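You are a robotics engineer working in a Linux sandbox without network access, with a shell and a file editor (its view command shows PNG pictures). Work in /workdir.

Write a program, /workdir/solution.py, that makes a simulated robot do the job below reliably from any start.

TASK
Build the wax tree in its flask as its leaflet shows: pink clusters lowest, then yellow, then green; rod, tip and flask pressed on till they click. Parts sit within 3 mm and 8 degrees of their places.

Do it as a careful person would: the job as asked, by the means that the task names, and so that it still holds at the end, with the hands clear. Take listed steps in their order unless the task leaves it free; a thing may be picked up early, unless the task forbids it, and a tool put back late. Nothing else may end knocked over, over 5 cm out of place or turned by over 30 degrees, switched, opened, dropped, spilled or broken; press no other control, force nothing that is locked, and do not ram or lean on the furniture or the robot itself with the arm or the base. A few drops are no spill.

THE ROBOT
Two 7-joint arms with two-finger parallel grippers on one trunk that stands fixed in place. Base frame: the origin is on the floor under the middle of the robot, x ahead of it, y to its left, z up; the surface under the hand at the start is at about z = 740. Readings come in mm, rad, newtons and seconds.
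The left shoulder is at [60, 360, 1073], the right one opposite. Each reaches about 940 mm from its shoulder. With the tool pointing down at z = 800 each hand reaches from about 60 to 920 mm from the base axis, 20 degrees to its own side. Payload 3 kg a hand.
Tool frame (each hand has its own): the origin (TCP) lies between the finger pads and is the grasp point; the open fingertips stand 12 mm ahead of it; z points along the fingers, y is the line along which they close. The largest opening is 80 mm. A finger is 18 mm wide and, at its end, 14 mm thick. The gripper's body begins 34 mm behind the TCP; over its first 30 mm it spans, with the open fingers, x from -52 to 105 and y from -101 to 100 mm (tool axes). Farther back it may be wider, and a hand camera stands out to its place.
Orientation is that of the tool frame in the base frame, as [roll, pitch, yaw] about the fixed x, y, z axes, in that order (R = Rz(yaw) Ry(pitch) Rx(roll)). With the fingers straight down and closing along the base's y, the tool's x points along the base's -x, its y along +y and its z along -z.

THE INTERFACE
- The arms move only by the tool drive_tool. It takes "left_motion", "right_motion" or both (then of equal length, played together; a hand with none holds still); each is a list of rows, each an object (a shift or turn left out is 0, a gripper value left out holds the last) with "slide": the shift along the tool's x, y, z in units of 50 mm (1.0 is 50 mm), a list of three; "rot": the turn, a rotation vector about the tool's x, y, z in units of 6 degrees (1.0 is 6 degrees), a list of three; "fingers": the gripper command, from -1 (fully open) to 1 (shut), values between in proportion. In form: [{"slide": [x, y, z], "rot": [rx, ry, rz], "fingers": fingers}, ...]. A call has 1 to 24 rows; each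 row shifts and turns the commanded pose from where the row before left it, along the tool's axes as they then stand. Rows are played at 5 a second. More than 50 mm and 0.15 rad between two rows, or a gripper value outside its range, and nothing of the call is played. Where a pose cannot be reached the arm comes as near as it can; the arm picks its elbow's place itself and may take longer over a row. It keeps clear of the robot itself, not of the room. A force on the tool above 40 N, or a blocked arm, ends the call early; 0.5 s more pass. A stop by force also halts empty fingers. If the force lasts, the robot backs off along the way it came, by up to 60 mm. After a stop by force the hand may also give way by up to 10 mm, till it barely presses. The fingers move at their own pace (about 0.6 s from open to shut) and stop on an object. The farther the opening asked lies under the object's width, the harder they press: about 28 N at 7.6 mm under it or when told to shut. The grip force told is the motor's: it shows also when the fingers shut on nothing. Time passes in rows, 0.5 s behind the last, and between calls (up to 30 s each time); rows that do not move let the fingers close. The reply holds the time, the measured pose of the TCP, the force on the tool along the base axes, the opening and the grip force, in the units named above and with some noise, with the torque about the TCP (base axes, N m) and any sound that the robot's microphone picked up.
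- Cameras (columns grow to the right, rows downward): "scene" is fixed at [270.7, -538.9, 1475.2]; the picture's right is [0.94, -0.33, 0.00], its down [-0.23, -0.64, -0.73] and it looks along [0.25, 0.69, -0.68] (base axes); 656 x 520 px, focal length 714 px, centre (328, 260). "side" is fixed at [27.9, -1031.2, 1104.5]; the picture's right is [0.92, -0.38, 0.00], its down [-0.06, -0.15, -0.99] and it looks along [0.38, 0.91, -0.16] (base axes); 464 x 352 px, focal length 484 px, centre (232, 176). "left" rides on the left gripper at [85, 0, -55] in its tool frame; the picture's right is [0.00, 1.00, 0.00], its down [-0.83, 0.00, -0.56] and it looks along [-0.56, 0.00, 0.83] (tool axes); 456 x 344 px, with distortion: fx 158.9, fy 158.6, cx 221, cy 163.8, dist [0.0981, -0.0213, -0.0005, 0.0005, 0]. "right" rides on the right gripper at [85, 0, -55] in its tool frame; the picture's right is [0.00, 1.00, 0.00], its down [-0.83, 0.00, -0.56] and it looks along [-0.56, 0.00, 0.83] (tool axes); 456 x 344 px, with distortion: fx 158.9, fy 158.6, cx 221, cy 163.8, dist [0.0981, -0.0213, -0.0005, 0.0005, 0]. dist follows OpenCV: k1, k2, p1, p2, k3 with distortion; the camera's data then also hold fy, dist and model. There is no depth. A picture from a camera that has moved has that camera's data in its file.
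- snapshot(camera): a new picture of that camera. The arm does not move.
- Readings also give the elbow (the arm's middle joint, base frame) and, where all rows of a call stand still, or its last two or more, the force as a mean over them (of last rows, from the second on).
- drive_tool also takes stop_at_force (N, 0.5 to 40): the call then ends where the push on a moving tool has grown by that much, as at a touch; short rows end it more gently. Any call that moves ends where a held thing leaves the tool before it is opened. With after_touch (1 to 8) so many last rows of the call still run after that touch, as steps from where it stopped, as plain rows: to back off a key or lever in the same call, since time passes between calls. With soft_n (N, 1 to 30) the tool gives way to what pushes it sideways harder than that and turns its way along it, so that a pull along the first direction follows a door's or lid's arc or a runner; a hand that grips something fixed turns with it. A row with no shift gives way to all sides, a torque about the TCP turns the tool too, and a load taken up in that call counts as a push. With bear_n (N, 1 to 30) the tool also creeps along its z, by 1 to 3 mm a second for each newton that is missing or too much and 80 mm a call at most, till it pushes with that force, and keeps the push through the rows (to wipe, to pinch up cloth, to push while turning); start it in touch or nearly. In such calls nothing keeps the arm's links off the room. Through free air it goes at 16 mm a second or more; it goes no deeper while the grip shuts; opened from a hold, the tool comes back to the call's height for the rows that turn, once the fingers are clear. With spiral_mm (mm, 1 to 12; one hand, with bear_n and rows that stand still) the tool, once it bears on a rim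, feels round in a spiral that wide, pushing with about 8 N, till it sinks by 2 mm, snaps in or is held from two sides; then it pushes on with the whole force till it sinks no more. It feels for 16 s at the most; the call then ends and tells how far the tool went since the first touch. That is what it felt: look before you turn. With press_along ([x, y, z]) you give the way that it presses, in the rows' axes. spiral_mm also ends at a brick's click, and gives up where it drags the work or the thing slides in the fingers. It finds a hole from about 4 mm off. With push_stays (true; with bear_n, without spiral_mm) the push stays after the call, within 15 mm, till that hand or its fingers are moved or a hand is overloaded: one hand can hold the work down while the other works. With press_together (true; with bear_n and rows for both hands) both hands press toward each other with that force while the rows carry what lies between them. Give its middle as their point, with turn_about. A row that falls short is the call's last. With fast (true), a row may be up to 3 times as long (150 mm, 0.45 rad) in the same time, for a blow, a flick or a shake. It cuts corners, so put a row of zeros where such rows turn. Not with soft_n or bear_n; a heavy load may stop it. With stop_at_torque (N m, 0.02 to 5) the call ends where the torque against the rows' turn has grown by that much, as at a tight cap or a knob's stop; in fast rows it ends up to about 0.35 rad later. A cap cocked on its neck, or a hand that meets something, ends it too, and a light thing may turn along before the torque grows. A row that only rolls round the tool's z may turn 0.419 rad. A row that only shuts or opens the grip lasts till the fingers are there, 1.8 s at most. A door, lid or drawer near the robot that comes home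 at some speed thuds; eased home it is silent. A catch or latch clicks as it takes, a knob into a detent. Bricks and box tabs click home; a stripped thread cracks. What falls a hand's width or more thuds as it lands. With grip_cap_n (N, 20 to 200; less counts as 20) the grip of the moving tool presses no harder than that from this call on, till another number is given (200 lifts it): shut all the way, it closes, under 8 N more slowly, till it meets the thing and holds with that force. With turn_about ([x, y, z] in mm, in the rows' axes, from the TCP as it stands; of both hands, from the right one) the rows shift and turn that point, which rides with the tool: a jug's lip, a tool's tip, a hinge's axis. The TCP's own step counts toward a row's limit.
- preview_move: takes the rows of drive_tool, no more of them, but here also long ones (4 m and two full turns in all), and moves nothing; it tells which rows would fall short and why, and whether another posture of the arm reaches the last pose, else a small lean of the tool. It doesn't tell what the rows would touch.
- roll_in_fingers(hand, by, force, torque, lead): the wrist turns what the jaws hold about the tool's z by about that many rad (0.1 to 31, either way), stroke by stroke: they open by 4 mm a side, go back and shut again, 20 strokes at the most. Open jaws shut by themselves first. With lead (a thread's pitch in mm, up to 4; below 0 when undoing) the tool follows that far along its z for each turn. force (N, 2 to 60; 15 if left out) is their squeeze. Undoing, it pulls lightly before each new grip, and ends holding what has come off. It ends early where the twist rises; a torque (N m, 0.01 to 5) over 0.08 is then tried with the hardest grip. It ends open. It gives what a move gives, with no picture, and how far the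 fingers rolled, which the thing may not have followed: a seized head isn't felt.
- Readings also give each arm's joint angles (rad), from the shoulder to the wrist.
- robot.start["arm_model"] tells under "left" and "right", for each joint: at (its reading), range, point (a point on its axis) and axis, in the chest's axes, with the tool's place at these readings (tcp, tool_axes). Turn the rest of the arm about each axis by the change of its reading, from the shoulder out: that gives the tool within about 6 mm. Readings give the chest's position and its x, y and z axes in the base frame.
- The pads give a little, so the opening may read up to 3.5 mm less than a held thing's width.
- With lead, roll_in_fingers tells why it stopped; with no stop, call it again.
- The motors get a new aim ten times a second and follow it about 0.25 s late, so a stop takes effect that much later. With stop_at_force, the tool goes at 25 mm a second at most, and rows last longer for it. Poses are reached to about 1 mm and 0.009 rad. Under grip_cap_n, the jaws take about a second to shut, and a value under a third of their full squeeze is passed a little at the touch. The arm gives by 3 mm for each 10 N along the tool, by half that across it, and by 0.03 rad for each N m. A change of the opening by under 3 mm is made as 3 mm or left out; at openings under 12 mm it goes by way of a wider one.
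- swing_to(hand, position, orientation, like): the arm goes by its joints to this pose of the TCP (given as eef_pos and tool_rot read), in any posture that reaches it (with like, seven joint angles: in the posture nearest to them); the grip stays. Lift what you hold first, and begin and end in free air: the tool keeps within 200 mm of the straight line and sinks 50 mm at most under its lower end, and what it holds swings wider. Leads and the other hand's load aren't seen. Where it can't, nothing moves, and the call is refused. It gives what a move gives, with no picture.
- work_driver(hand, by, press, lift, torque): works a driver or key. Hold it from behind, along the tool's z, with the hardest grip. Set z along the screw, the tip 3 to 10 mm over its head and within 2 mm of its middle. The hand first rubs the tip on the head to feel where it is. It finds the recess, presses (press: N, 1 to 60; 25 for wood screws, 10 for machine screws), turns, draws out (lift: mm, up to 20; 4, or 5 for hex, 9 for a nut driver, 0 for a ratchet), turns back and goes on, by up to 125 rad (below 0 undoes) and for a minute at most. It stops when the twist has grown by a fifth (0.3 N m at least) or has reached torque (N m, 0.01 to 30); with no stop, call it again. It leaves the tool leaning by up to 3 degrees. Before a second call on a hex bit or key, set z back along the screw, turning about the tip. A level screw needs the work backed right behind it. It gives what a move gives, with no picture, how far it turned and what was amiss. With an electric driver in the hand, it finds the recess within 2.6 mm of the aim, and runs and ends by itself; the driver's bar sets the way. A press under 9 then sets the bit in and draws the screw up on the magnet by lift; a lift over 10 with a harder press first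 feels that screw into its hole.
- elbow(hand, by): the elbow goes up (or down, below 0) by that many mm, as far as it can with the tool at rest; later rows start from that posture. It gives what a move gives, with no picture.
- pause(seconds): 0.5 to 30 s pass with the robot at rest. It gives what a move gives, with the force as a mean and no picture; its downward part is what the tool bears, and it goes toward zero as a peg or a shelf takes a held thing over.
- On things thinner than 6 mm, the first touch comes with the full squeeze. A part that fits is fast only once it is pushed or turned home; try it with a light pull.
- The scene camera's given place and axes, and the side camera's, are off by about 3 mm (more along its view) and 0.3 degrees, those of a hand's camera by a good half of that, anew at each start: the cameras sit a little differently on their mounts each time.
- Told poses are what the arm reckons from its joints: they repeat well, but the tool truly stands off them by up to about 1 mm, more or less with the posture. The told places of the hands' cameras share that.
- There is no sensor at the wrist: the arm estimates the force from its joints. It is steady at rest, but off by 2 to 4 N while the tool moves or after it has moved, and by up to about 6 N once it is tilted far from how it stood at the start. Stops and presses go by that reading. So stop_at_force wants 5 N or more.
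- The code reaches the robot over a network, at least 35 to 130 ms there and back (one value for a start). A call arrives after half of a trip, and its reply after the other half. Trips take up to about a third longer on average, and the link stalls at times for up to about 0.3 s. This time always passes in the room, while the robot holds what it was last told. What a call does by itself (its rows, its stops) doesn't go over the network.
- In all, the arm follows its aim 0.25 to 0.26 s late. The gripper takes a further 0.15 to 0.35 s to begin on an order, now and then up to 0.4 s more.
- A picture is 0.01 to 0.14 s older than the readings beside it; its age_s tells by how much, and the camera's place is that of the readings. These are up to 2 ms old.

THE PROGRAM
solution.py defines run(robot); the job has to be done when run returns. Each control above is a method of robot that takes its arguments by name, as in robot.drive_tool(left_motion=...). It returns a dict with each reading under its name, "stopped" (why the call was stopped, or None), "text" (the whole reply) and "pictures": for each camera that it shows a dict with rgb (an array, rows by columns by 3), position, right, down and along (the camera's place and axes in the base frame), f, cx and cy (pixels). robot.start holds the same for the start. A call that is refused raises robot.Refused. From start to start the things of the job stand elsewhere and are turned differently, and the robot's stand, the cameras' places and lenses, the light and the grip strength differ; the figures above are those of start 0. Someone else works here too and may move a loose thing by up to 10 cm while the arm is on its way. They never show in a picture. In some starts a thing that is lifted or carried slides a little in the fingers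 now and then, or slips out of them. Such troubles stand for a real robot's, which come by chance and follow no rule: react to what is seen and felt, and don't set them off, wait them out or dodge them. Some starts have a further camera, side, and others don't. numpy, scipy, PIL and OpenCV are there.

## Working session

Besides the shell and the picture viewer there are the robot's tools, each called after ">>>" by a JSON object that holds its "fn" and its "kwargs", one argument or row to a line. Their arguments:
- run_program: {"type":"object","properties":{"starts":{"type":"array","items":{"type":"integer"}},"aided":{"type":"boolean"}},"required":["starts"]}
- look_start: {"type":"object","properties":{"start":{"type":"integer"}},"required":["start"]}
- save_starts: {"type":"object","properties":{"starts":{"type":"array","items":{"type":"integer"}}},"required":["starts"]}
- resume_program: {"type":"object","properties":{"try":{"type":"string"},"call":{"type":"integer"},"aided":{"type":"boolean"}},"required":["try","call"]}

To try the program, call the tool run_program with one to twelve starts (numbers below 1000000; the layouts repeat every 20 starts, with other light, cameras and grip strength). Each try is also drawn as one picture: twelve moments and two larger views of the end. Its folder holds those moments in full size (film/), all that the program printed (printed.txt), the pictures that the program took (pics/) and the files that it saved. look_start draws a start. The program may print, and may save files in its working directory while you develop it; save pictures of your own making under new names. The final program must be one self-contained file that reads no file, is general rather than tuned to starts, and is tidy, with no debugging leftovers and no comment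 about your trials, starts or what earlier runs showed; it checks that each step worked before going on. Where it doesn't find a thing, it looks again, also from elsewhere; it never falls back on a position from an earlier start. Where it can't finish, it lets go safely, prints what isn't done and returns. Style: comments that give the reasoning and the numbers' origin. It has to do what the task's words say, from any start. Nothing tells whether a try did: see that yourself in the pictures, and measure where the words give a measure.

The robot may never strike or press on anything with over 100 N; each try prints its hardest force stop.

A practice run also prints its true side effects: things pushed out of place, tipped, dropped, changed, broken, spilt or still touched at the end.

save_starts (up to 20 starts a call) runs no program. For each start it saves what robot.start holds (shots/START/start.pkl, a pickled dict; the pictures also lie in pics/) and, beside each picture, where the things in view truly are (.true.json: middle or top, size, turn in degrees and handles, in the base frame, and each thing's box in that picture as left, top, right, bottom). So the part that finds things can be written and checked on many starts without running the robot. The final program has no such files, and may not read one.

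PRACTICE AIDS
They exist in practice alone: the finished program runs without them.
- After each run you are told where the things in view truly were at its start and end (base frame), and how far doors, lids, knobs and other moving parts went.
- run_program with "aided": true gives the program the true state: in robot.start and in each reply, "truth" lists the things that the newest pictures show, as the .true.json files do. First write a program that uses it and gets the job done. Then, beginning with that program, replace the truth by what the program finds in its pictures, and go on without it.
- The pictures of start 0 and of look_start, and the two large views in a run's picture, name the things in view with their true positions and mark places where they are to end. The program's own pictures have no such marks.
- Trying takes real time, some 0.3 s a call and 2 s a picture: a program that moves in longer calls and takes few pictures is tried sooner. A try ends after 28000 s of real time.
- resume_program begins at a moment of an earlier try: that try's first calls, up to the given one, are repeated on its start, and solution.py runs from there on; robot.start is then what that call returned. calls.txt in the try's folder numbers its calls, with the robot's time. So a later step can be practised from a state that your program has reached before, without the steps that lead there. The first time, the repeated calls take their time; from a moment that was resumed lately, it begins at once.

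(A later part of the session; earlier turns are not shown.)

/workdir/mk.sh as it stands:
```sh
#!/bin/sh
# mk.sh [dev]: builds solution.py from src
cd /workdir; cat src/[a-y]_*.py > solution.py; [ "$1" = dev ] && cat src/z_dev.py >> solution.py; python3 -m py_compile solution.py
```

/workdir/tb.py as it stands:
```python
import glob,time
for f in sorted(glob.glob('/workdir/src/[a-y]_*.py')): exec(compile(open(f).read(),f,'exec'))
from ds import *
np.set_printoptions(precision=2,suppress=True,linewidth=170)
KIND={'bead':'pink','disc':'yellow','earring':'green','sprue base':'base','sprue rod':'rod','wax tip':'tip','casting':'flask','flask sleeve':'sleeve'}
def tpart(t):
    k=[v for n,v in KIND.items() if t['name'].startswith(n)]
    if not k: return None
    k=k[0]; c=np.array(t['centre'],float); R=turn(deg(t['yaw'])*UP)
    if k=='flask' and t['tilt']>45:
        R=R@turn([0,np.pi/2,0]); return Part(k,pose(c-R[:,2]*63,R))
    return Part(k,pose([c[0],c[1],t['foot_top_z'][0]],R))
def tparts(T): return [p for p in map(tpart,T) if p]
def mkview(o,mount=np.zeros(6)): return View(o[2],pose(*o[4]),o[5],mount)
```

```bash
cd /workdir; cat src/b_shapes.py src/c_vision.py
```

```text
# ---------------------------------------------------------------------------------------- shapes
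# A shape is a list of convex pieces, each given by its corners. The sizes are measured on the
# parts' coloured outlines. A part's origin is the middle of its foot; a cluster's long axis is its x.

def circle(radius, z, count=20):
    angles = np.arange(count) * 2 * np.pi / count
    return np.stack([radius * np.cos(angles), radius * np.sin(angles), np.full(count, z)], 1)


def cylinder(radius, foot, top, count=20):
    return np.vstack([circle(radius, foot, count), circle(radius, top, count)])


def lathed(profile, count):
    """A round body from (radius, height) pairs, in short pieces that bend with the lens."""
    return [np.vstack([circle(*low, count), circle(*high, count)])
            for low, high in zip(profile, profile[1:])]


def tube(outer, inner, height, count):
    rings = np.stack([circle(r, z, count) for r in (outer, inner) for z in (0, height)], 1)
    return [np.vstack([rings[i - 1], rings[i]]) for i in range(count)]


def box(xs, ys, zs):
    return np.array(list(itertools.product(xs, ys, zs)), float)


def upright_disc(middle, radius, thickness):
    return cylinder(radius, -thickness / 2, thickness / 2, 12)[:, [0, 2, 1]] + middle


def ball(middle, radius):
    return np.vstack([circle(radius * np.cos(a), radius * np.sin(a), 10)
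                      for a in deg([-70, -35, 0, 35, 70])]) + middle


def cluster(pattern, angles):
    """A hub with a fan of like patterns on either side."""
    return tube(8.5, 5.75, 11, 12) + [piece @ turn(deg(side + angle) * UP).T
                                      for side in (0, 180) for angle in angles for piece in pattern]


STALK = box((8, 14), (-0.8, 0.8), (4.7, 6.3))
HOOK = [box((9, 14.2), (-1.2, 1.2), (0.6, 10.7)), box((13, 17.6), (-1.1, 1.1), (1, 4.5)),
        box((17, 23.5), (-0.2, 0.2), (3.6, 4.2))]
HUB, ROD_LENGTH, FLASK_LENGTH, FLASK_RADIUS = 11.0, 111.0, 126.0, 30.0
CLUSTERS = ('pink', 'yellow', 'green')
SHAPES = {
    'pink': cluster([STALK, ball([17.6, 0, 6], 5.8)], (-31, 0, 31)),
    'yellow': cluster([STALK, upright_disc([17.4, 0, 6.1], 4.6, 2.7)], (-35, -11.7, 11.7, 35)),
    'green': cluster(HOOK, (-36.5, -18.2, 0, 18.2, 36.5)),
    'base': [cylinder(36.6, 2.2, 14.8, 32)],
    'rod': [cylinder(4.5, 0, 10, 12), cylinder(7.3, 10, 15.3)]      # stub and collar
    + lathed([(4.85, z) for z in [*np.arange(14, 103, HUB), 107.5]] + [(3.5, ROD_LENGTH)], 12),
    'tip': [cylinder(8.2, 0, 12.3)],
    'flask': lathed([(FLASK_RADIUS, z) for z in np.linspace(0, FLASK_LENGTH, 10)], 28),
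    'sleeve': tube(32.3, 28.8, 34, 24),
    # A flask that stands mirrors the table. All that shows of it is its bright upper rim.
    'rim': [piece + (FLASK_LENGTH - 0.3) * UP for piece in tube(FLASK_RADIUS, 28, 0.3, 36)],
}


def finger_shape(opening):
    """The two fingers in the tool's axes: a pad, and an arm that slopes out to the body."""
    finger = [box((-9, 9), (0, 14), (-6, 12)),
              np.vstack([box((-9, 9), (1, 15), (-4,)), box((-11, 11), (8, 27), (-34,))])]
    return [(piece + [0, opening / 2, 0]) * [1, side, 1] for piece in finger for side in (1, -1)]


BODY = [np.vstack([box((-18, 18), (-102, 102), (-34,)), box((-31, 31), (-102, 102), (-80, -100))]),
        box((-52, -28), (-15, 15), (-82, -45)),                                  # plug
        box((74, 110), (-18, 18), (-82, -46)),                                   # camera
        np.vstack([box((25,), (-9, 9), (-99, -91)), box((80,), (-9, 9), (-74, -66))]),  # its stalk
        box((-30, 30), (0, 90), (-150, -110)),                                   # wrist socket
        cylinder(48, -265, -100, 8)]                                             # wrist


# ---------------------------------------------------------------------------------------- vision
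# Colours are told by their tint against the table's: (log red/green, log blue/green) less that of
# the table in the same picture, which takes out the light and the camera's cast. For each wax or
# rubber colour: the range of the tint's direction in degrees, and the strengths over which a pixel
# goes from table to part. Measured tints: pink (0.7, 0), red (1.35, -0.3), orange (1, -1),
# yellow (0.45, -1.3), green (-0.55, -0.7), and GREY for steel, black rubber and the walls.
TINTS = {'pink': (-25, 25, 0.25, 0.6), 'rod': (-30, 10, 0.4, 1.0), 'tip': (-30, 10, 0.4, 1.0),
         'sleeve': (-56, -32, 0.45, 0.95), 'yellow': (-92, -54, 0.35, 0.9),
         'green': (-165, -102, 0.15, 0.65)}
GREY = np.array([0.26, -0.22])
ALIKE = [{'pink', 'rod', 'tip'}, {'base', 'flask'}]    # too near in tint to be told apart at an edge


def ramp(value, low, high):
    return np.clip((value - low) / (high - low), 0, 1).astype(np.float32)


class Part:
    """A part of the kit and where it is. state: 'loose', 'held' or 'built'."""

    def __init__(self, kind, frame, shape=None):
        self.kind, self.frame, self.state = kind, frame, 'loose'
        self.own_shape = shape

    @property
    def shape(self):
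        """The pieces that can be seen: a rod that stands has its stub in a hole."""
        stands = self.kind == 'rod' and self.state != 'held' and self.frame[2, 2] > 0.7
        return self.own_shape or SHAPES[self.kind][int(stands):]

    def lies(self):
        return abs(self.frame[2, 2]) < 0.5

    def outline(self):
        """A copy to fit to pictures."""
        if self.kind == 'flask' and not self.lies():
            return Part('rim', self.frame)
        return Part(self.kind, self.frame, self.shape)

    def pieces(self):
        return [place(self.frame, piece) for piece in self.shape]

    def corners(self):
        return place(self.frame, np.vstack(self.shape))

    def middle(self):
        own = np.vstack(self.shape)
        return place(self.frame, (own.min(0) + own.max(0)) / 2)


class View:
    """One picture of a hand camera, with the fingers masked."""

    def __init__(self, picture, tool, opening, mount):
        self.picture, self.masks, self.scenery = picture, {}, {}
        self.size = np.array(picture['rgb'].shape[1::-1])
        self.remount(mount)
        hand = [place(tool, piece) for piece in finger_shape(opening)]
        self.open = cv2.dilate(self.draw(hand), np.ones((5, 5))) == 0
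        palm = self.project(place(tool, box((18,), (-100, -50, 0, 50, 100), (-34,))))
        self.open[int(palm[:, 1].min()) - 6:] = False

        # The table is the commonest bluish tint among what lies below the camera.
        logs = np.log(picture['rgb'].astype(np.float32) + 4)
        tint, shade = logs[..., [0, 2]] - logs[..., 1:2], logs.mean(2)
        bluish = self.open & (tint[..., 1] - tint[..., 0] > 0.12) & (tint[..., 1] > 0.02)
        bluish = bluish if bluish.any() else self.open
        counts, us, vs = np.histogram2d(*tint[bluish].T, bins=60, range=[[-0.8, 0.4], [-0.4, 0.8]])
        i, j = np.unravel_index(ndimage.gaussian_filter(counts, 1).argmax(), counts.shape)
        table = self.open & (np.linalg.norm(tint - [us[i] + 0.01, vs[j] + 0.01], axis=2) < 0.08)
        table = table if table.any() else bluish
        self.tint = tint - np.median(tint[table], axis=0)
        self.shade = shade - np.median(shade[table])

    def remount(self, mount):
        """mount: the camera's shift and turn from its told place, in its own axes."""
        told = np.array([self.picture[name] for name in ('right', 'down', 'along')], float)
        self.position = np.asarray(self.picture['position']) + mount[:3] @ told
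        self.axes = turn(mount[3:]) @ told

    def project(self, points):
        camera = self.picture
        local = (points - self.position) @ self.axes.T
        # What lies far outside the picture is drawn in to where the lens model still holds.
        depth = np.maximum(local[..., 2], np.hypot(local[..., 0], local[..., 1]) / 1.9 + 1e-6)
        x, y = local[..., 0] / depth, local[..., 1] / depth
        k1, k2, p1, p2, k3 = camera.get('dist', np.zeros(5))
        rr = x * x + y * y
        gain = 1 + rr * (k1 + rr * (k2 + rr * k3))
        x, y = (x * gain + 2 * p1 * x * y + p2 * (rr + 2 * x * x),
                y * gain + p1 * (rr + 2 * y * y) + 2 * p2 * x * y)
        return np.stack([camera['f'] * x + camera['cx'],
                         camera.get('fy', camera['f']) * y + camera['cy']], -1)

    def draw(self, pieces, corner=(0, 0), size=None, fine=1):
        """How far the pieces cover each pixel of a window, drawn `fine` times finer."""
        width, height = self.size if size is None else size
        canvas = np.zeros((height * fine, width * fine), np.uint8)
        if pieces:
            pixels = (self.project(np.vstack(pieces)) - corner + 0.5) * fine - 0.5
            pixels = np.round(pixels * 16).astype(np.int32)
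            for piece in np.split(pixels, np.cumsum([len(piece) for piece in pieces])[:-1]):
                cv2.fillConvexPoly(canvas, cv2.convexHull(piece), 255, shift=4)
        canvas = cv2.resize(canvas, (int(width), int(height)), interpolation=cv2.INTER_AREA)
        return canvas.astype(np.float32) / 255

    def mask(self, kind):
        """For each pixel, from 0 to 1, how far it has the colour of that kind of part."""
        if kind not in self.masks:
            strength = np.linalg.norm(self.tint, axis=2)
            if kind in TINTS:
                first, last, low, high = TINTS[kind]
                hue = np.degrees(np.arctan2(self.tint[..., 1], self.tint[..., 0]))
                mask = ramp(strength, low, high) * ramp(np.minimum(hue - first, last - hue), -2, 3)
                if kind == 'pink':      # red is a stronger pink that leans to yellow
                    mask *= 1 - ramp(strength, 0.9, 1.1) * ramp(hue, -4, -8)
            elif kind == 'rim':
                ridge = cv2.morphologyEx(self.shade, cv2.MORPH_TOPHAT, np.ones((9, 9)))
                mask = ramp(ridge, 0.15, 0.45) * ramp(np.linalg.norm(self.tint - GREY, axis=2), 0.4, 0.3)
            elif kind == 'table':
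                mask = ramp(strength, 0.16, 0.08)
            else:
                grey = ramp(np.linalg.norm(self.tint - GREY, axis=2), 0.27, 0.13)
                mask = grey * ramp(self.shade, -0.15, -0.4) if kind == 'base' else grey
            self.masks[kind] = mask * self.open
        return self.masks[kind]

    def sample(self, image, points):
        """The image's values where the points show; 0 outside of it."""
        pixels = self.project(points)
        return ndimage.map_coordinates(image.astype(np.float32),
                                       [pixels[..., 1], pixels[..., 0]], order=1)


class Window:
    """The piece of a view round one part, without what may hide the part or be taken for it."""

    def __init__(self, view, part, others, reach):
        self.view, self.shape = view, part.shape
        corners = part.corners()
        pixels = view.project(corners)
        self.scale = view.picture['f'] / np.linalg.norm(part.middle() - view.position)   # px a mm
        border = reach * self.scale + 4
        self.corner = np.clip(pixels.min(0) - border, 0, view.size - 2).astype(int)
        end = np.clip(pixels.max(0) + border, self.corner + 2, view.size).astype(int)
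        self.size = end - self.corner
        self.fine = int(np.clip(320 // self.size.max(), 2, 5))
        alike = next((kinds for kinds in ALIKE if part.kind in kinds), {part.kind})
        # Its like on the tree overlap it too much to be masked, so they are drawn with it.
        kin = [other for other in others if other is not part and other.kind == part.kind
               and other.state == 'built' and other.kind in CLUSTERS]
        hiding = [piece for other in others if other is not part and other not in kin
                  and (other.kind in alike or other.corners()[:, 2].max() > corners[:, 2].min() + 3)
                  for piece in other.pieces()]
        hiding += view.scenery.get(part.kind, [])
        area = np.s_[self.corner[1]:end[1], self.corner[0]:end[0]]
        hidden = cv2.dilate(view.draw(hiding, self.corner, self.size), np.ones((5, 5))) > 0
        self.known = (view.open[area] & ~hidden).astype(np.float32)
        self.colour = view.mask(part.kind)[area] * self.known
        whole = np.ptp(pixels, axis=0).prod()
        framed = np.ptp(np.clip(pixels, 0, view.size), axis=0).prod() / max(whole, 1)
        alone = view.draw(part.pieces(), self.corner, self.size, self.fine)
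        self.seen = framed * (alone * self.known).sum() / max(alone.sum(), 1)
        self.kin = view.draw([piece for other in kin for piece in other.pieces()],
                             self.corner, self.size, self.fine)

    def drawn(self, frame):
        pieces = [place(frame, piece) for piece in self.shape]
        return np.maximum(self.view.draw(pieces, self.corner, self.size, self.fine), self.kin)

    def misfit(self, frame, blur):
        return cv2.GaussianBlur(self.drawn(frame) * self.known - self.colour, (0, 0), blur).ravel()

    def overlap(self, frame):
        """Common area of outline and colour over their mean area: 1 for a perfect fit."""
        drawn, colour = (cv2.GaussianBlur(image, (0, 0), 1.0)
                         for image in (self.drawn(frame) * self.known, self.colour))
        return 2 * np.minimum(drawn, colour).sum() / max(drawn.sum() + colour.sum(), 1)


def fit(part, views, others, free='xyw', reach=6.0):
    """Moves the part till its outline covers its colour in the views. Returns the overlap,
    or None where no view shows enough of it.

    free: x, y, z for shifts along and u, v, w for turns about the base axes.
    reach: about how far the part may be off.
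    """
    windows = [Window(view, part, others, reach) for view in views]
    windows = [window for window in windows if window.seen > 0.3]
    if not windows:
        return None
    scale = max(window.scale for window in windows)
    middle, radius = part.middle(), np.ptp(part.corners(), axis=0).max() / 2
    # A step of one unit moves the outline by about half a pixel.
    units = np.diag([1, 1, 1, 1 / radius, 1 / radius, 1 / radius]) * 0.5 / scale
    units = units[['xyzuvw'.index(name) for name in free]]

    def moved(steps):
        change = steps @ units
        return pose(middle + change[:3], turn(change[3:])) @ shifted(part.frame, -middle)

    def misfit(steps, blur):
        return np.concatenate([window.misfit(moved(steps), blur) for window in windows])

    steps = np.zeros(len(free))
    for blur in (max(1.5, reach * scale / 2), 1.0):       # Gauss-Newton, blurred at first
        for _ in range(6):
            rest = misfit(steps, blur)
            slopes = np.stack([misfit(steps + unit, blur) - misfit(steps - unit, blur)
                               for unit in np.eye(len(free))], 1) / 2
            normal = slopes.T @ slopes
            step = np.linalg.solve(normal + np.eye(len(free)) * (1e-3 * normal.max() + 1e-6),
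                                   -slopes.T @ rest)
            steps += np.clip(step, -4 * blur, 4 * blur)
            if np.abs(step).max() < 0.15 * blur:
                break
    part.frame = moved(steps)
    return float(np.average([window.overlap(part.frame) for window in windows],
                            weights=[window.seen * window.scale for window in windows]))


# For each cluster seen from above: the ring in which only it and the one below show, the mix of
# red, green and blue that brings it out, and about half the angle between its patterns.
SPOKES = {'pink': ((14, 23), (1, -1, 0), 10), 'yellow': ((14, 22), (0, 1, -1), 6),
          'green': ((19, 24), (-1, 1, 0), 5)}


def match_turns(part, view, others):
    """How well a view down the rod agrees with that cluster turned by each of -90 to 89 degrees,
    and how well it agrees with the cluster not being there."""
    radii, mix, spread = SPOKES[part.kind]
    ring = place(part.frame, np.stack([circle(radius, 5, 360) for radius in np.linspace(*radii, 10)]))

    def cover(parts):
        return view.sample(view.draw([piece for other in parts for piece in other.pieces()], fine=3), ring)

    def spokes(image):
        sharp, blurred = (ndimage.gaussian_filter1d(image, width, mode='wrap') for width in (1.2, spread))
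        pattern = ((sharp - blurred) * known).ravel()
        return pattern / (np.linalg.norm(pattern) + 1e-9)

    above = [other for other in others if other.kind != part.kind
             and other.corners()[:, 2].max() > part.frame[2, 3] + HUB + 2]
    known = ndimage.minimum_filter1d(view.sample(view.open, ring) * (1 - cover(above)), 5, mode='wrap')
    seen = spokes(view.sample(view.picture['rgb'] @ np.array(mix, float), ring))
    own, kin = cover([part]), cover([other for other in others if other.kind == part.kind and other is not part])
    own = np.maximum(own, np.roll(own, 180, 1))
    matches = [seen @ spokes(np.maximum(np.roll(own, angle, 1), kin)) for angle in range(-90, 90)]
    return np.array(matches), seen @ spokes(kin)


def calibrate(views, parts):
    """The camera's offset on its mount: that which makes the views agree on the small parts."""
    marks = [part for part in parts if part.kind in ('pink', 'yellow', 'green', 'tip')]
    sightings = []
    for view, (index, mark) in itertools.product(views, enumerate(marks)):
        probe = Part(mark.kind, mark.frame)
        others = [part for part in parts if part is not mark]
        if Window(view, probe, others, 0).seen > 0.95 and fit(probe, [view], others, 'xy') > 0.6:
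            sightings.append((view, index, view.project(probe.middle())))
    middles = np.array([mark.middle() for mark in marks])

    def misfit(values):
        for view in views:
            view.remount(values[:6])
        points = middles + np.pad(values[6:].reshape(-1, 2), ((0, 0), (0, 1)))
        errors = [(view.project(points[index]) - pixel) / 0.3 for view, index, pixel in sightings]
        # The mount is told to be off by some 2 mm and 0.2 degrees.
        return np.concatenate(errors + [values[:3] / 2, values[3:6] / deg(0.3), values[6:] / 10])

    return optimize.least_squares(misfit, np.zeros(6 + 2 * len(marks)), loss='soft_l1',
                                  x_scale='jac').x[:6]
```

```bash
cd /workdir; cat src/d_room.py
```

```text
# ------------------------------------------------------------------------------------------ room
CELL = 5.0
GRID = np.stack(np.meshgrid(np.arange(150, 1150, CELL), np.arange(-550, 800, CELL), [0.0],
                            indexing='ij'), -1)[:, :, 0]
LEAFLET_SLOPE = deg(61.5)       # the leaflets stand like tents, with their faces at this slope
KIT_WIDTH = 800.0               # this kit lies within that of the table's left end; another follows


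class Room:
    """What stays where it is: the table's edges, the wall, the leaflets and other people's things."""

    def __init__(self, views):
        ground = GRID + TABLE * UP
        free = np.max([view.sample(view.mask('table'), ground) for view in views], axis=0) > 0.5
        xs, ys = GRID[:, 0, 0], GRID[0, :, 1]
        rows = np.flatnonzero(free[:, (ys > 0) & (ys < 400)].mean(1) > 0.5)
        if len(rows) < 40:
            raise Unfinished('the table is not in view')
        self.front = xs[rows[0]]
        self.left = ys[np.flatnonzero(free[rows[5]:rows[35]].mean(0) > 0.5)[-1]]

        # The leaflet is 420 wide, so its foot hides over half of a band of 700 along the wall.
        band = (ys < self.left) & (ys > self.left - 700)
        foot = rows[35] + np.argmax(free[rows[35]:, band].mean(1) < 0.55)
        strip = free[foot - 7:foot + 7, band]
        edge = strip[0] & ~strip[-1]
        across, depth = ys[band][edge], xs[foot - 7] + CELL * (strip[:, edge].sum(0) - 0.5)
        self.foot = np.poly1d(stats.theilslopes(depth, across, method='joint')[:2])

        # Half-spaces n.p + d > 0 in which the robot has to stay; the wall is 15 beyond the table.
        face = np.array([-1, self.foot[1], 1 / np.tan(LEAFLET_SLOPE)])
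        self.walls = np.array([[0, -1, 0, self.left + 15],
                               np.append(face, self.foot[0] - face[2] * TABLE) / np.linalg.norm(face)])
        self.things = np.zeros((0, 3))

    def inside(self, points, margin=0.0):
        x, y = points[..., 0], points[..., 1]
        return (x > self.front + margin) & (x < self.foot(y) - margin) & (y < self.left - margin)

    def scenery(self):
        """For each kind of part, tiles of the table's plane beyond which its colour shows too:
        the wall and the leaflets are grey, and the floor is green."""
        ys = np.arange(-900, self.left + 300, 50)
        back = [box((self.foot(y) - 4, self.foot(y) + 200), (y - 25, y + 25), (TABLE,)) for y in ys]
        left = [box((x - 25, x + 25), (self.left, self.left + 150), (TABLE,))
                for x in np.arange(self.front, 1100, 50)]
        front = [box((x - 100, x), (y - 25, y + 25), (TABLE,)) for y in ys
                 for x in self.front + 3 - np.arange(0, 400, 100)]
        return {'base': back + left, 'flask': back + left, 'green': front}

    def map_things(self, views, parts):
        """The tops of all that is neither table nor kit: columns end where a view sees past them."""
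        kit = [cv2.dilate(view.draw([part.corners() for part in parts]), np.ones((7, 7))) > 0 for view in views]
        columns = GRID[self.inside(GRID, 15)] + TABLE * UP
        tops = []
        for height in np.arange(2, 200, 6):
            points = columns + height * UP
            past = np.max([view.sample(view.mask('table'), points) for view in views], axis=0)
            strange = np.sum([view.sample(view.open & ~known, points)
                              for view, known in zip(views, kit)], axis=0)
            solid = (past < 0.5) & (strange > 1.5)
            if height > 2:
                tops.append(points[~solid] - 3 * UP)
            columns = columns[solid]
        self.things = np.vstack(tops + [columns + 200 * UP])


LYING = {'flask': pose([-FLASK_LENGTH / 2, 0, FLASK_RADIUS], turn([0, np.pi / 2, 0])),
         'rod': pose([-ROD_LENGTH / 2, 0, 8.9], turn([0, deg(92), 0]))}      # propped on its collar
# The ways in which each kind may rest on the table, the usual one first: its frame about the spot,
# the heights at which its colour shows there, about how far that spreads, and the least overlap of
# a find. True finds give 0.7 to 0.95; the other kit's grey plate gives a lying flask up to 0.8.
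RESTS = {**dict.fromkeys(CLUSTERS, [(np.eye(4), (6,), 14, 0.55)]),
         'base': [(np.eye(4), (6,), 28, 0.7)],
         'tip': [(np.eye(4), (8,), 6, 0.55)],
         'sleeve': [(np.eye(4), (17,), 32, 0.55)],
         'rod': [(pose(10 * UP), (35, 55, 75, 95, 115), 4, 0.55),      # its holder's floor is 10 thick
                 (LYING['rod'], (5,), 30, 0.6)],
         'flask': [(LYING['flask'], (FLASK_RADIUS,), 24, 0.83), (np.eye(4), (FLASK_LENGTH,), 40, 0.5)]}


def candidates(kind, heights, spread, views, room):
    """Places on the table where the views agree on the colour of that kind, the best first."""
    colour, shown = (sum(view.sample(image(view), GRID + (TABLE + height) * UP)
                         for view in views for height in heights)
                     for image in (lambda view: view.mask(kind), lambda view: view.open))
    area = room.inside(GRID, 5) & (GRID[..., 1] > room.left - KIT_WIDTH)
    agreed = np.where(room.inside(GRID), colour / np.maximum(shown, 1), 0)
    score = ndimage.gaussian_filter(agreed, 0.6 * spread / CELL)
    if kind == 'rim':
        ring = np.abs(np.hypot(*np.mgrid[-7:8, -7:8]) * CELL - FLASK_RADIUS + 1) < 3
        score = 3 * (ndimage.correlate(agreed, ring / ring.sum()) - score)
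    peaks = area & (score == ndimage.maximum_filter(score, 7)) & (score > 0.12)
    return GRID[peaks][np.argsort(-score[peaks])] + TABLE * UP


def free_axes(part):
    """What a fit can tell of a part on the table: a round part that stands has no turn to it."""
    return 'xyw' if part.kind in CLUSTERS or part.lies() else 'xy'


def fit_at(part, spot, views, others):
    """Fits the part, whose frame is given about the spot. Returns the mean overlap."""
    yaws = deg(np.arange(0, 180, 22.5)) if 'w' in free_axes(part) else [0]
    frames = [pose(spot, turn(yaw * UP)) @ part.frame for yaw in yaws]
    part.frame = frames[0]
    windows = [Window(view, part, others, 70 if part.lies() else 15) for view in views]
    part.frame = max(frames, key=lambda frame: sum(window.overlap(frame) for window in windows))
    fit(part, views, others, free_axes(part), 12)
    if part.kind == 'rod' and part.lies():      # only its collar tells which end is which
        ends = [Part('rod', part.frame), Part('rod', spun(part.frame, np.pi, part.middle()))]
        part.frame = max(ends, key=lambda end: fit(end, views, others, 'xyw', 3) or 0).frame
    windows = [Window(view, part, others, 12) for view in views]
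    overlaps = [window.overlap(part.frame) for window in windows if window.seen > 0.55]
    return np.mean(overlaps) if len(overlaps) > 1 else 0


def find(kind, count, views, room, others):
    """Up to `count` parts of that kind, the best fits first."""
    parts = []
    for rest, heights, spread, least in RESTS[kind]:
        found = []
        shows = Part(kind, rest).outline().kind
        for spot in candidates(shows, heights, spread, views, room)[:count + 3]:
            probe = Part(kind, rest).outline()
            overlap = fit_at(probe, spot, views, others)
            if overlap > least and room.inside(probe.middle(), 5):
                found.append((overlap, Part(kind, probe.frame)))
        for _, part in sorted(found, key=lambda entry: -entry[0]):
            if all(np.linalg.norm(part.middle() - other.middle()) > 20 for other in parts):
                parts.append(part)
        if parts:
            break
    return parts[:count]
```

```bash
cd /workdir; for s in 42 49 51 58 53; do echo == $s; grep -n -E "blocked|PICK left flask|^Step|slid|Not done" runs/040_start$s/log.txt | cut -c1-200 | head -24; done; ls runs/040_start47; grep -n -A3 -B3 "^580" runs/040_start47/calls.txt | cut -c1-300
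```

```text
== 42
139:[567 896s] PICK left flask [ 622.2 -111.3  770. ] cost 35 w 60.0 z [0.15, 0.19, -0.97]
146:[591 936s] PICK left flask [590.6 249.4 770. ] cost 9 w 60.0 z [0.0, 0.71, -0.71]
150:[608 960s] STOP drive_tool row 4 (left hand): the arm was blocked (forearm on something outside) [592.1, 342.4, 856.6] [-0.8, 0.9, -5.4]
151:Step 12 (flask): stopped in row 4 (left hand): the arm was blocked (forearm on something outside); the commanded pose is now the measured one
158:[661 1044s] PICK left flask [589.8 350.  803. ] cost 0 w 60.0 z [0.0, 0.0, -1.0]
185:Step 12 (flask): the flask did not go home
192:[771 1195s] PICK left flask [450.1 250.9 803. ] cost 0 w 60.0 z [0.0, 0.0, -1.0]
219:Step 12 (flask): the flask did not go home
226:[887 1356s] PICK left flask [450.4 249.4 803. ] cost 0 w 60.0 z [0.0, 0.0, -1.0]
== 49
142:[566 870s] PICK left flask [626.3 -92.2 770. ] cost 35 w 60.0 z [0.15, 0.19, -0.97]
149:[588 909s] PICK left flask [390.1 -69.9 770. ] cost 13 w 60.0 z [0.0, 0.42, -0.91]
153:[604 932s] STOP drive_tool row 4 (left hand): the arm was blocked (forearm on something outside) [391.1, -7.2, 859.6] [1.3, -1.8, -0.9]
154:Step 12 (flask): stopped in row 4 (left hand): the arm was blocked (forearm on something outside); the commanded pose is now the measured one
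155:[605 932s] STOP drive_tool row 2 (left hand): the arm was blocked (forearm on something outside) [390.2, -8.1, 861.4] [1.9, 0.0, -1.9]
156:Step 12 (flask): stopped in row 2 (left hand): the arm was blocked (forearm on something outside); the commanded pose is now the measured one
157:[606 933s] STOP drive_tool row 2 (left hand): the arm was blocked (forearm on something outside) [389.0, -9.2, 863.7] [1.2, -1.1, -2.3]
158:Step 12 (flask): stopped in row 2 (left hand): the arm was blocked (forearm on something outside); the commanded pose is now the measured one
159:[607 934s] STOP drive_tool row 2 (left hand): the arm was blocked (forearm on something outside) [388.0, -9.5, 864.3] [1.4, -1.3, -1.1]
160:Step 12 (flask): stopped in row 2 (left hand): the arm was blocked (forearm on something outside); the commanded pose is now the measured one
161:[608 935s] STOP drive_tool row 2 (left hand): the arm was blocked (forearm on something outside) [387.6, -10.4, 865.8] [1.3, -1.7, -2.0]
162:Step 12 (flask): stopped in row 2 (left hand): the arm was blocked (forearm on something outside); the commanded pose is now the measured one
163:[609 936s] STOP drive_tool row 2 (left hand): the arm was blocked [386.6, -11.7, 870.3] [1.5, -2.3, -2.6]
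164:Step 12 (flask): stopped in row 2 (left hand): the arm was blocked; the commanded pose is now the measured one
165:[610 937s] STOP drive_tool row 2 (left hand): the arm was blocked [385.6, -12.0, 874.0] [2.5, -0.7, -2.4]
166:Step 12 (flask): stopped in row 2 (left hand): the arm was blocked; the commanded pose is now the measured one
167:[611 938s] STOP drive_tool row 2 (left hand): the arm was blocked [385.2, -12.7, 878.6] [0.5, -2.2, -1.2]
168:Step 12 (flask): stopped in row 2 (left hand): the arm was blocked; the commanded pose is now the measured one
169:[612 939s] STOP drive_tool row 2 (left hand): the arm was blocked [384.2, -13.0, 883.1] [1.6, -1.6, -2.1]
170:Step 12 (flask): stopped in row 2 (left hand): the arm was blocked; the commanded pose is now the measured one
171:Not done: flask, sleeve; the flask could not be put in its place.
172:[613 940s] STOP drive_tool row 2 (left hand): the arm was blocked [382.1, -15.6, 898.4] [0.7, -3.3, -2.9]
173:The hands could not be cleared: stopped in row 2 (left hand): the arm was blocked; the commanded pose is now the measured one
== 51
157:[605 950s] PICK left flask [640.2 177.8 770. ] cost 35 w 60.0 z [0.12, 0.21, -0.97]
164:[627 988s] PICK left flask [549.3 190.3 770. ] cost 11 w 60.0 z [0.0, 0.57, -0.82]
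168:[647 1015s] STOP drive_tool row 2 (left hand): the arm was blocked (forearm on something outside) [549.9, 255.9, 859.4] [-1.6, -1.2, -4.4]
169:Step 12 (flask): stopped in row 2 (left hand): the arm was blocked (forearm on something outside); the commanded pose is now the measured one
176:[700 1098s] PICK left flask [551.2 252.3 803. ] cost 0 w 60.0 z [0.0, 0.0, -1.0]
== 58
153:[602 941s] PICK left flask [640.3  19.6 770. ] cost 38 w 60.0 z [-0.0, 0.0, -1.0]
160:[624 981s] PICK left flask [409.6 169.8 770. ] cost 9 w 60.0 z [0.35, 0.61, -0.71]
165:Step 12 (flask): stopped in row 4 (left hand): the held thing left the tool; the commanded pose is now the measured one
170:[686 1073s] PICK left flask [408.1 172.7 770. ] cost 9 w 60.0 z [0.36, 0.61, -0.71]
176:[708 1105s] PICK left flask [453.8 253.5 803. ] cost 0 w 60.0 z [0.0, 0.0, -1.0]
203:Step 12 (flask): the flask did not go home
210:[817 1259s] PICK left flask [409.  170.4 803. ] cost 0 w 60.0 z [0.0, 0.0, -1.0]
237:Step 12 (flask): the flask did not go home
240:Step 12 (flask): stopped (left hand): the held thing left the tool; the commanded pose is now the measured one
245:[925 1405s] PICK left flask [326.2 213.  770. ] cost 35 w 60.0 z [-0.2, 0.13, -0.97]
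252:[947 1444s] PICK left flask [410.7 170.8 770. ] cost 9 w 60.0 z [0.35, 0.61, -0.71]
258:[971 1479s] PICK left flask [455.  251.8 803. ] cost 0 w 60.0 z [0.0, 0.0, -1.0]
285:Step 12 (flask): the flask did not go home
292:[1081 1637s] PICK left flask [409.6 169.1 803. ] cost 0 w 60.0 z [0.0, 0.0, -1.0]
== 53
25:Step 3 (pink): the pink is not where it should be
103:Step 6 (yellow): a cluster stays out of line
117:Step 6 (yellow): the cluster is not on the rod
132:Step 6 (yellow): a cluster stays out of line
152:Step 8 (green): the left hand cannot get over its aim
227:[1287 1950s] PICK left flask [592.3 -81.3 770. ] cost 35 w 60.0 z [-0.14, 0.2, -0.97]
234:[1309 1988s] PICK left flask [530.2 -90.8 770. ] cost 9 w 60.0 z [0.61, 0.35, -0.71]
240:[1332 2023s] PICK left flask [610.3 -42.8 803. ] cost 0 w 60.0 z [0.0, 0.0, -1.0]
calls.txt
data.pkl
film
film.png
log.txt
pics
printed.txt
solution.py
577-577 937.5 s drive_tool
578-578 939.0 s drive_tool
579-579 940.4 s drive_tool
580:580 941.9 s drive_tool
581-581 942.8 s drive_tool
582-582 943.7 s drive_tool
583-583 944.6 s drive_tool
```

```bash
cd /workdir; cat t12.py | head -40; cat rs.py; ls runs/040_start47/film | head -20
```

```text
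# single-view fits started from the truth, errors in tool axes
import sys
exec(open('tb.py').read())
KIND={'bead':'pink','disc':'yellow','earring':'green'}
def load(run):
    d=sorted(glob.glob(f'runs/{run}*'))[0]; log,r=pickle.load(open(d+'/data.pkl','rb'))
    room=Room.__new__(Room); room.__dict__.update(r); return log,room
def mk(e,room):
    v=View(e[2],e[3],e[4],e[5]); v.scenery=room.scenery(); parts=[]
    for k,f,s in e[6]:
        p=Part(k,f.copy()); p.state=s; parts.append(p)
    return v,parts
def truth(e,p):
    c=[t for t in e[7] if KIND.get(t['name'].split()[0])==p.kind]
    if not c: return None
    t=min(c,key=lambda t:np.linalg.norm(p.middle()-t['centre']))
    return t if np.linalg.norm(p.middle()-t['centre'])<6 else None
if __name__=='__main__':
  for run in sys.argv[1:]:
    log,room=load(run); res={}
    print(run,'mount',log[-1][5][:3].round(2),np.degrees(log[-1][5][3:]).round(2))
    for e in log:
        if e[3][2,2]>-0.999 or not e[5].any(): continue
        for i,(k,f,s) in enumerate(e[6]):
            if k not in CLUSTERS or s=='built' or np.linalg.norm((f-e[3])[:2,3])>6: continue
            v,parts=mk(e,room); p=parts[i]; t=truth(e,p)
            if t is None or t['tilt']>1: continue
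            h=e[3][2,3]-740
            tag=('air' if h>50 else 'grip') if s=='held' else ('high' if h>80 else 'low')
            prior=(p.frame[:2,3]-t['centre'][:2])@e[3][:2,:2]; pz=p.frame[2,3]-t['foot_top_z'][0]
            p.frame=pose([*t['centre'][:2],t['foot_top_z'][0]],turn(deg(t['yaw'])*UP)); f0=p.frame.copy()
            if fit(p,[v],parts,'xyw',3) is None: continue
            d=(p.frame-f0)[:2,3]
            res.setdefault(tag,[]).append([*(d@e[3][:2,:2]),*d,np.degrees(wrap(yaw_of(p.frame)-yaw_of(f0))),*prior,pz])
    for tag in ('high','low','grip','air'):
        a=np.array(res[tag]); print('  %-5s n %2d toolx,tooly,wx,wy,yaw,priorx,priory,priorz'%(tag,len(a)),np.median(a,0).round(1),'sd',a.std(0).round(1))
# rs.py START file.py : resume-experiment build; file defines go(robot, arm)
import sys,pickle,subprocess
s=pickle.load(open(f'shots/{sys.argv[1]}/start.pkl','rb'))
subprocess.run(['./mk.sh'])
open('solution.py','a').write('\nSTART=%r\n'%{k:s[k] for k in ('arm_model','chest position','chest axes')}+'''
np.set_printoptions(precision=1,suppress=True,linewidth=200)
def tr(robot,*names):
    T=robot.snapshot(camera='left').get('truth',[])
    return ' | '.join('%s %s z%s t%s'%(t['name'],np.round(t['centre'][:2],1),t['foot_top_z'][0],t['tilt']) for t in T if any(t['name'].startswith(n) for n in names))
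def run(robot):
    robot.start.update({k:v for k,v in START.items() if k not in robot.start})
    go(robot,Arm(robot,'left'))
'''+open(sys.argv[2]).read())
00_0s.png
01_34s.png
02_81s.png
03_122s.png
04_173s.png
05_243s.png
06_309s.png
07_434s.png
08_597s.png
09_737s.png
10_862s.png
11_978s.png
```

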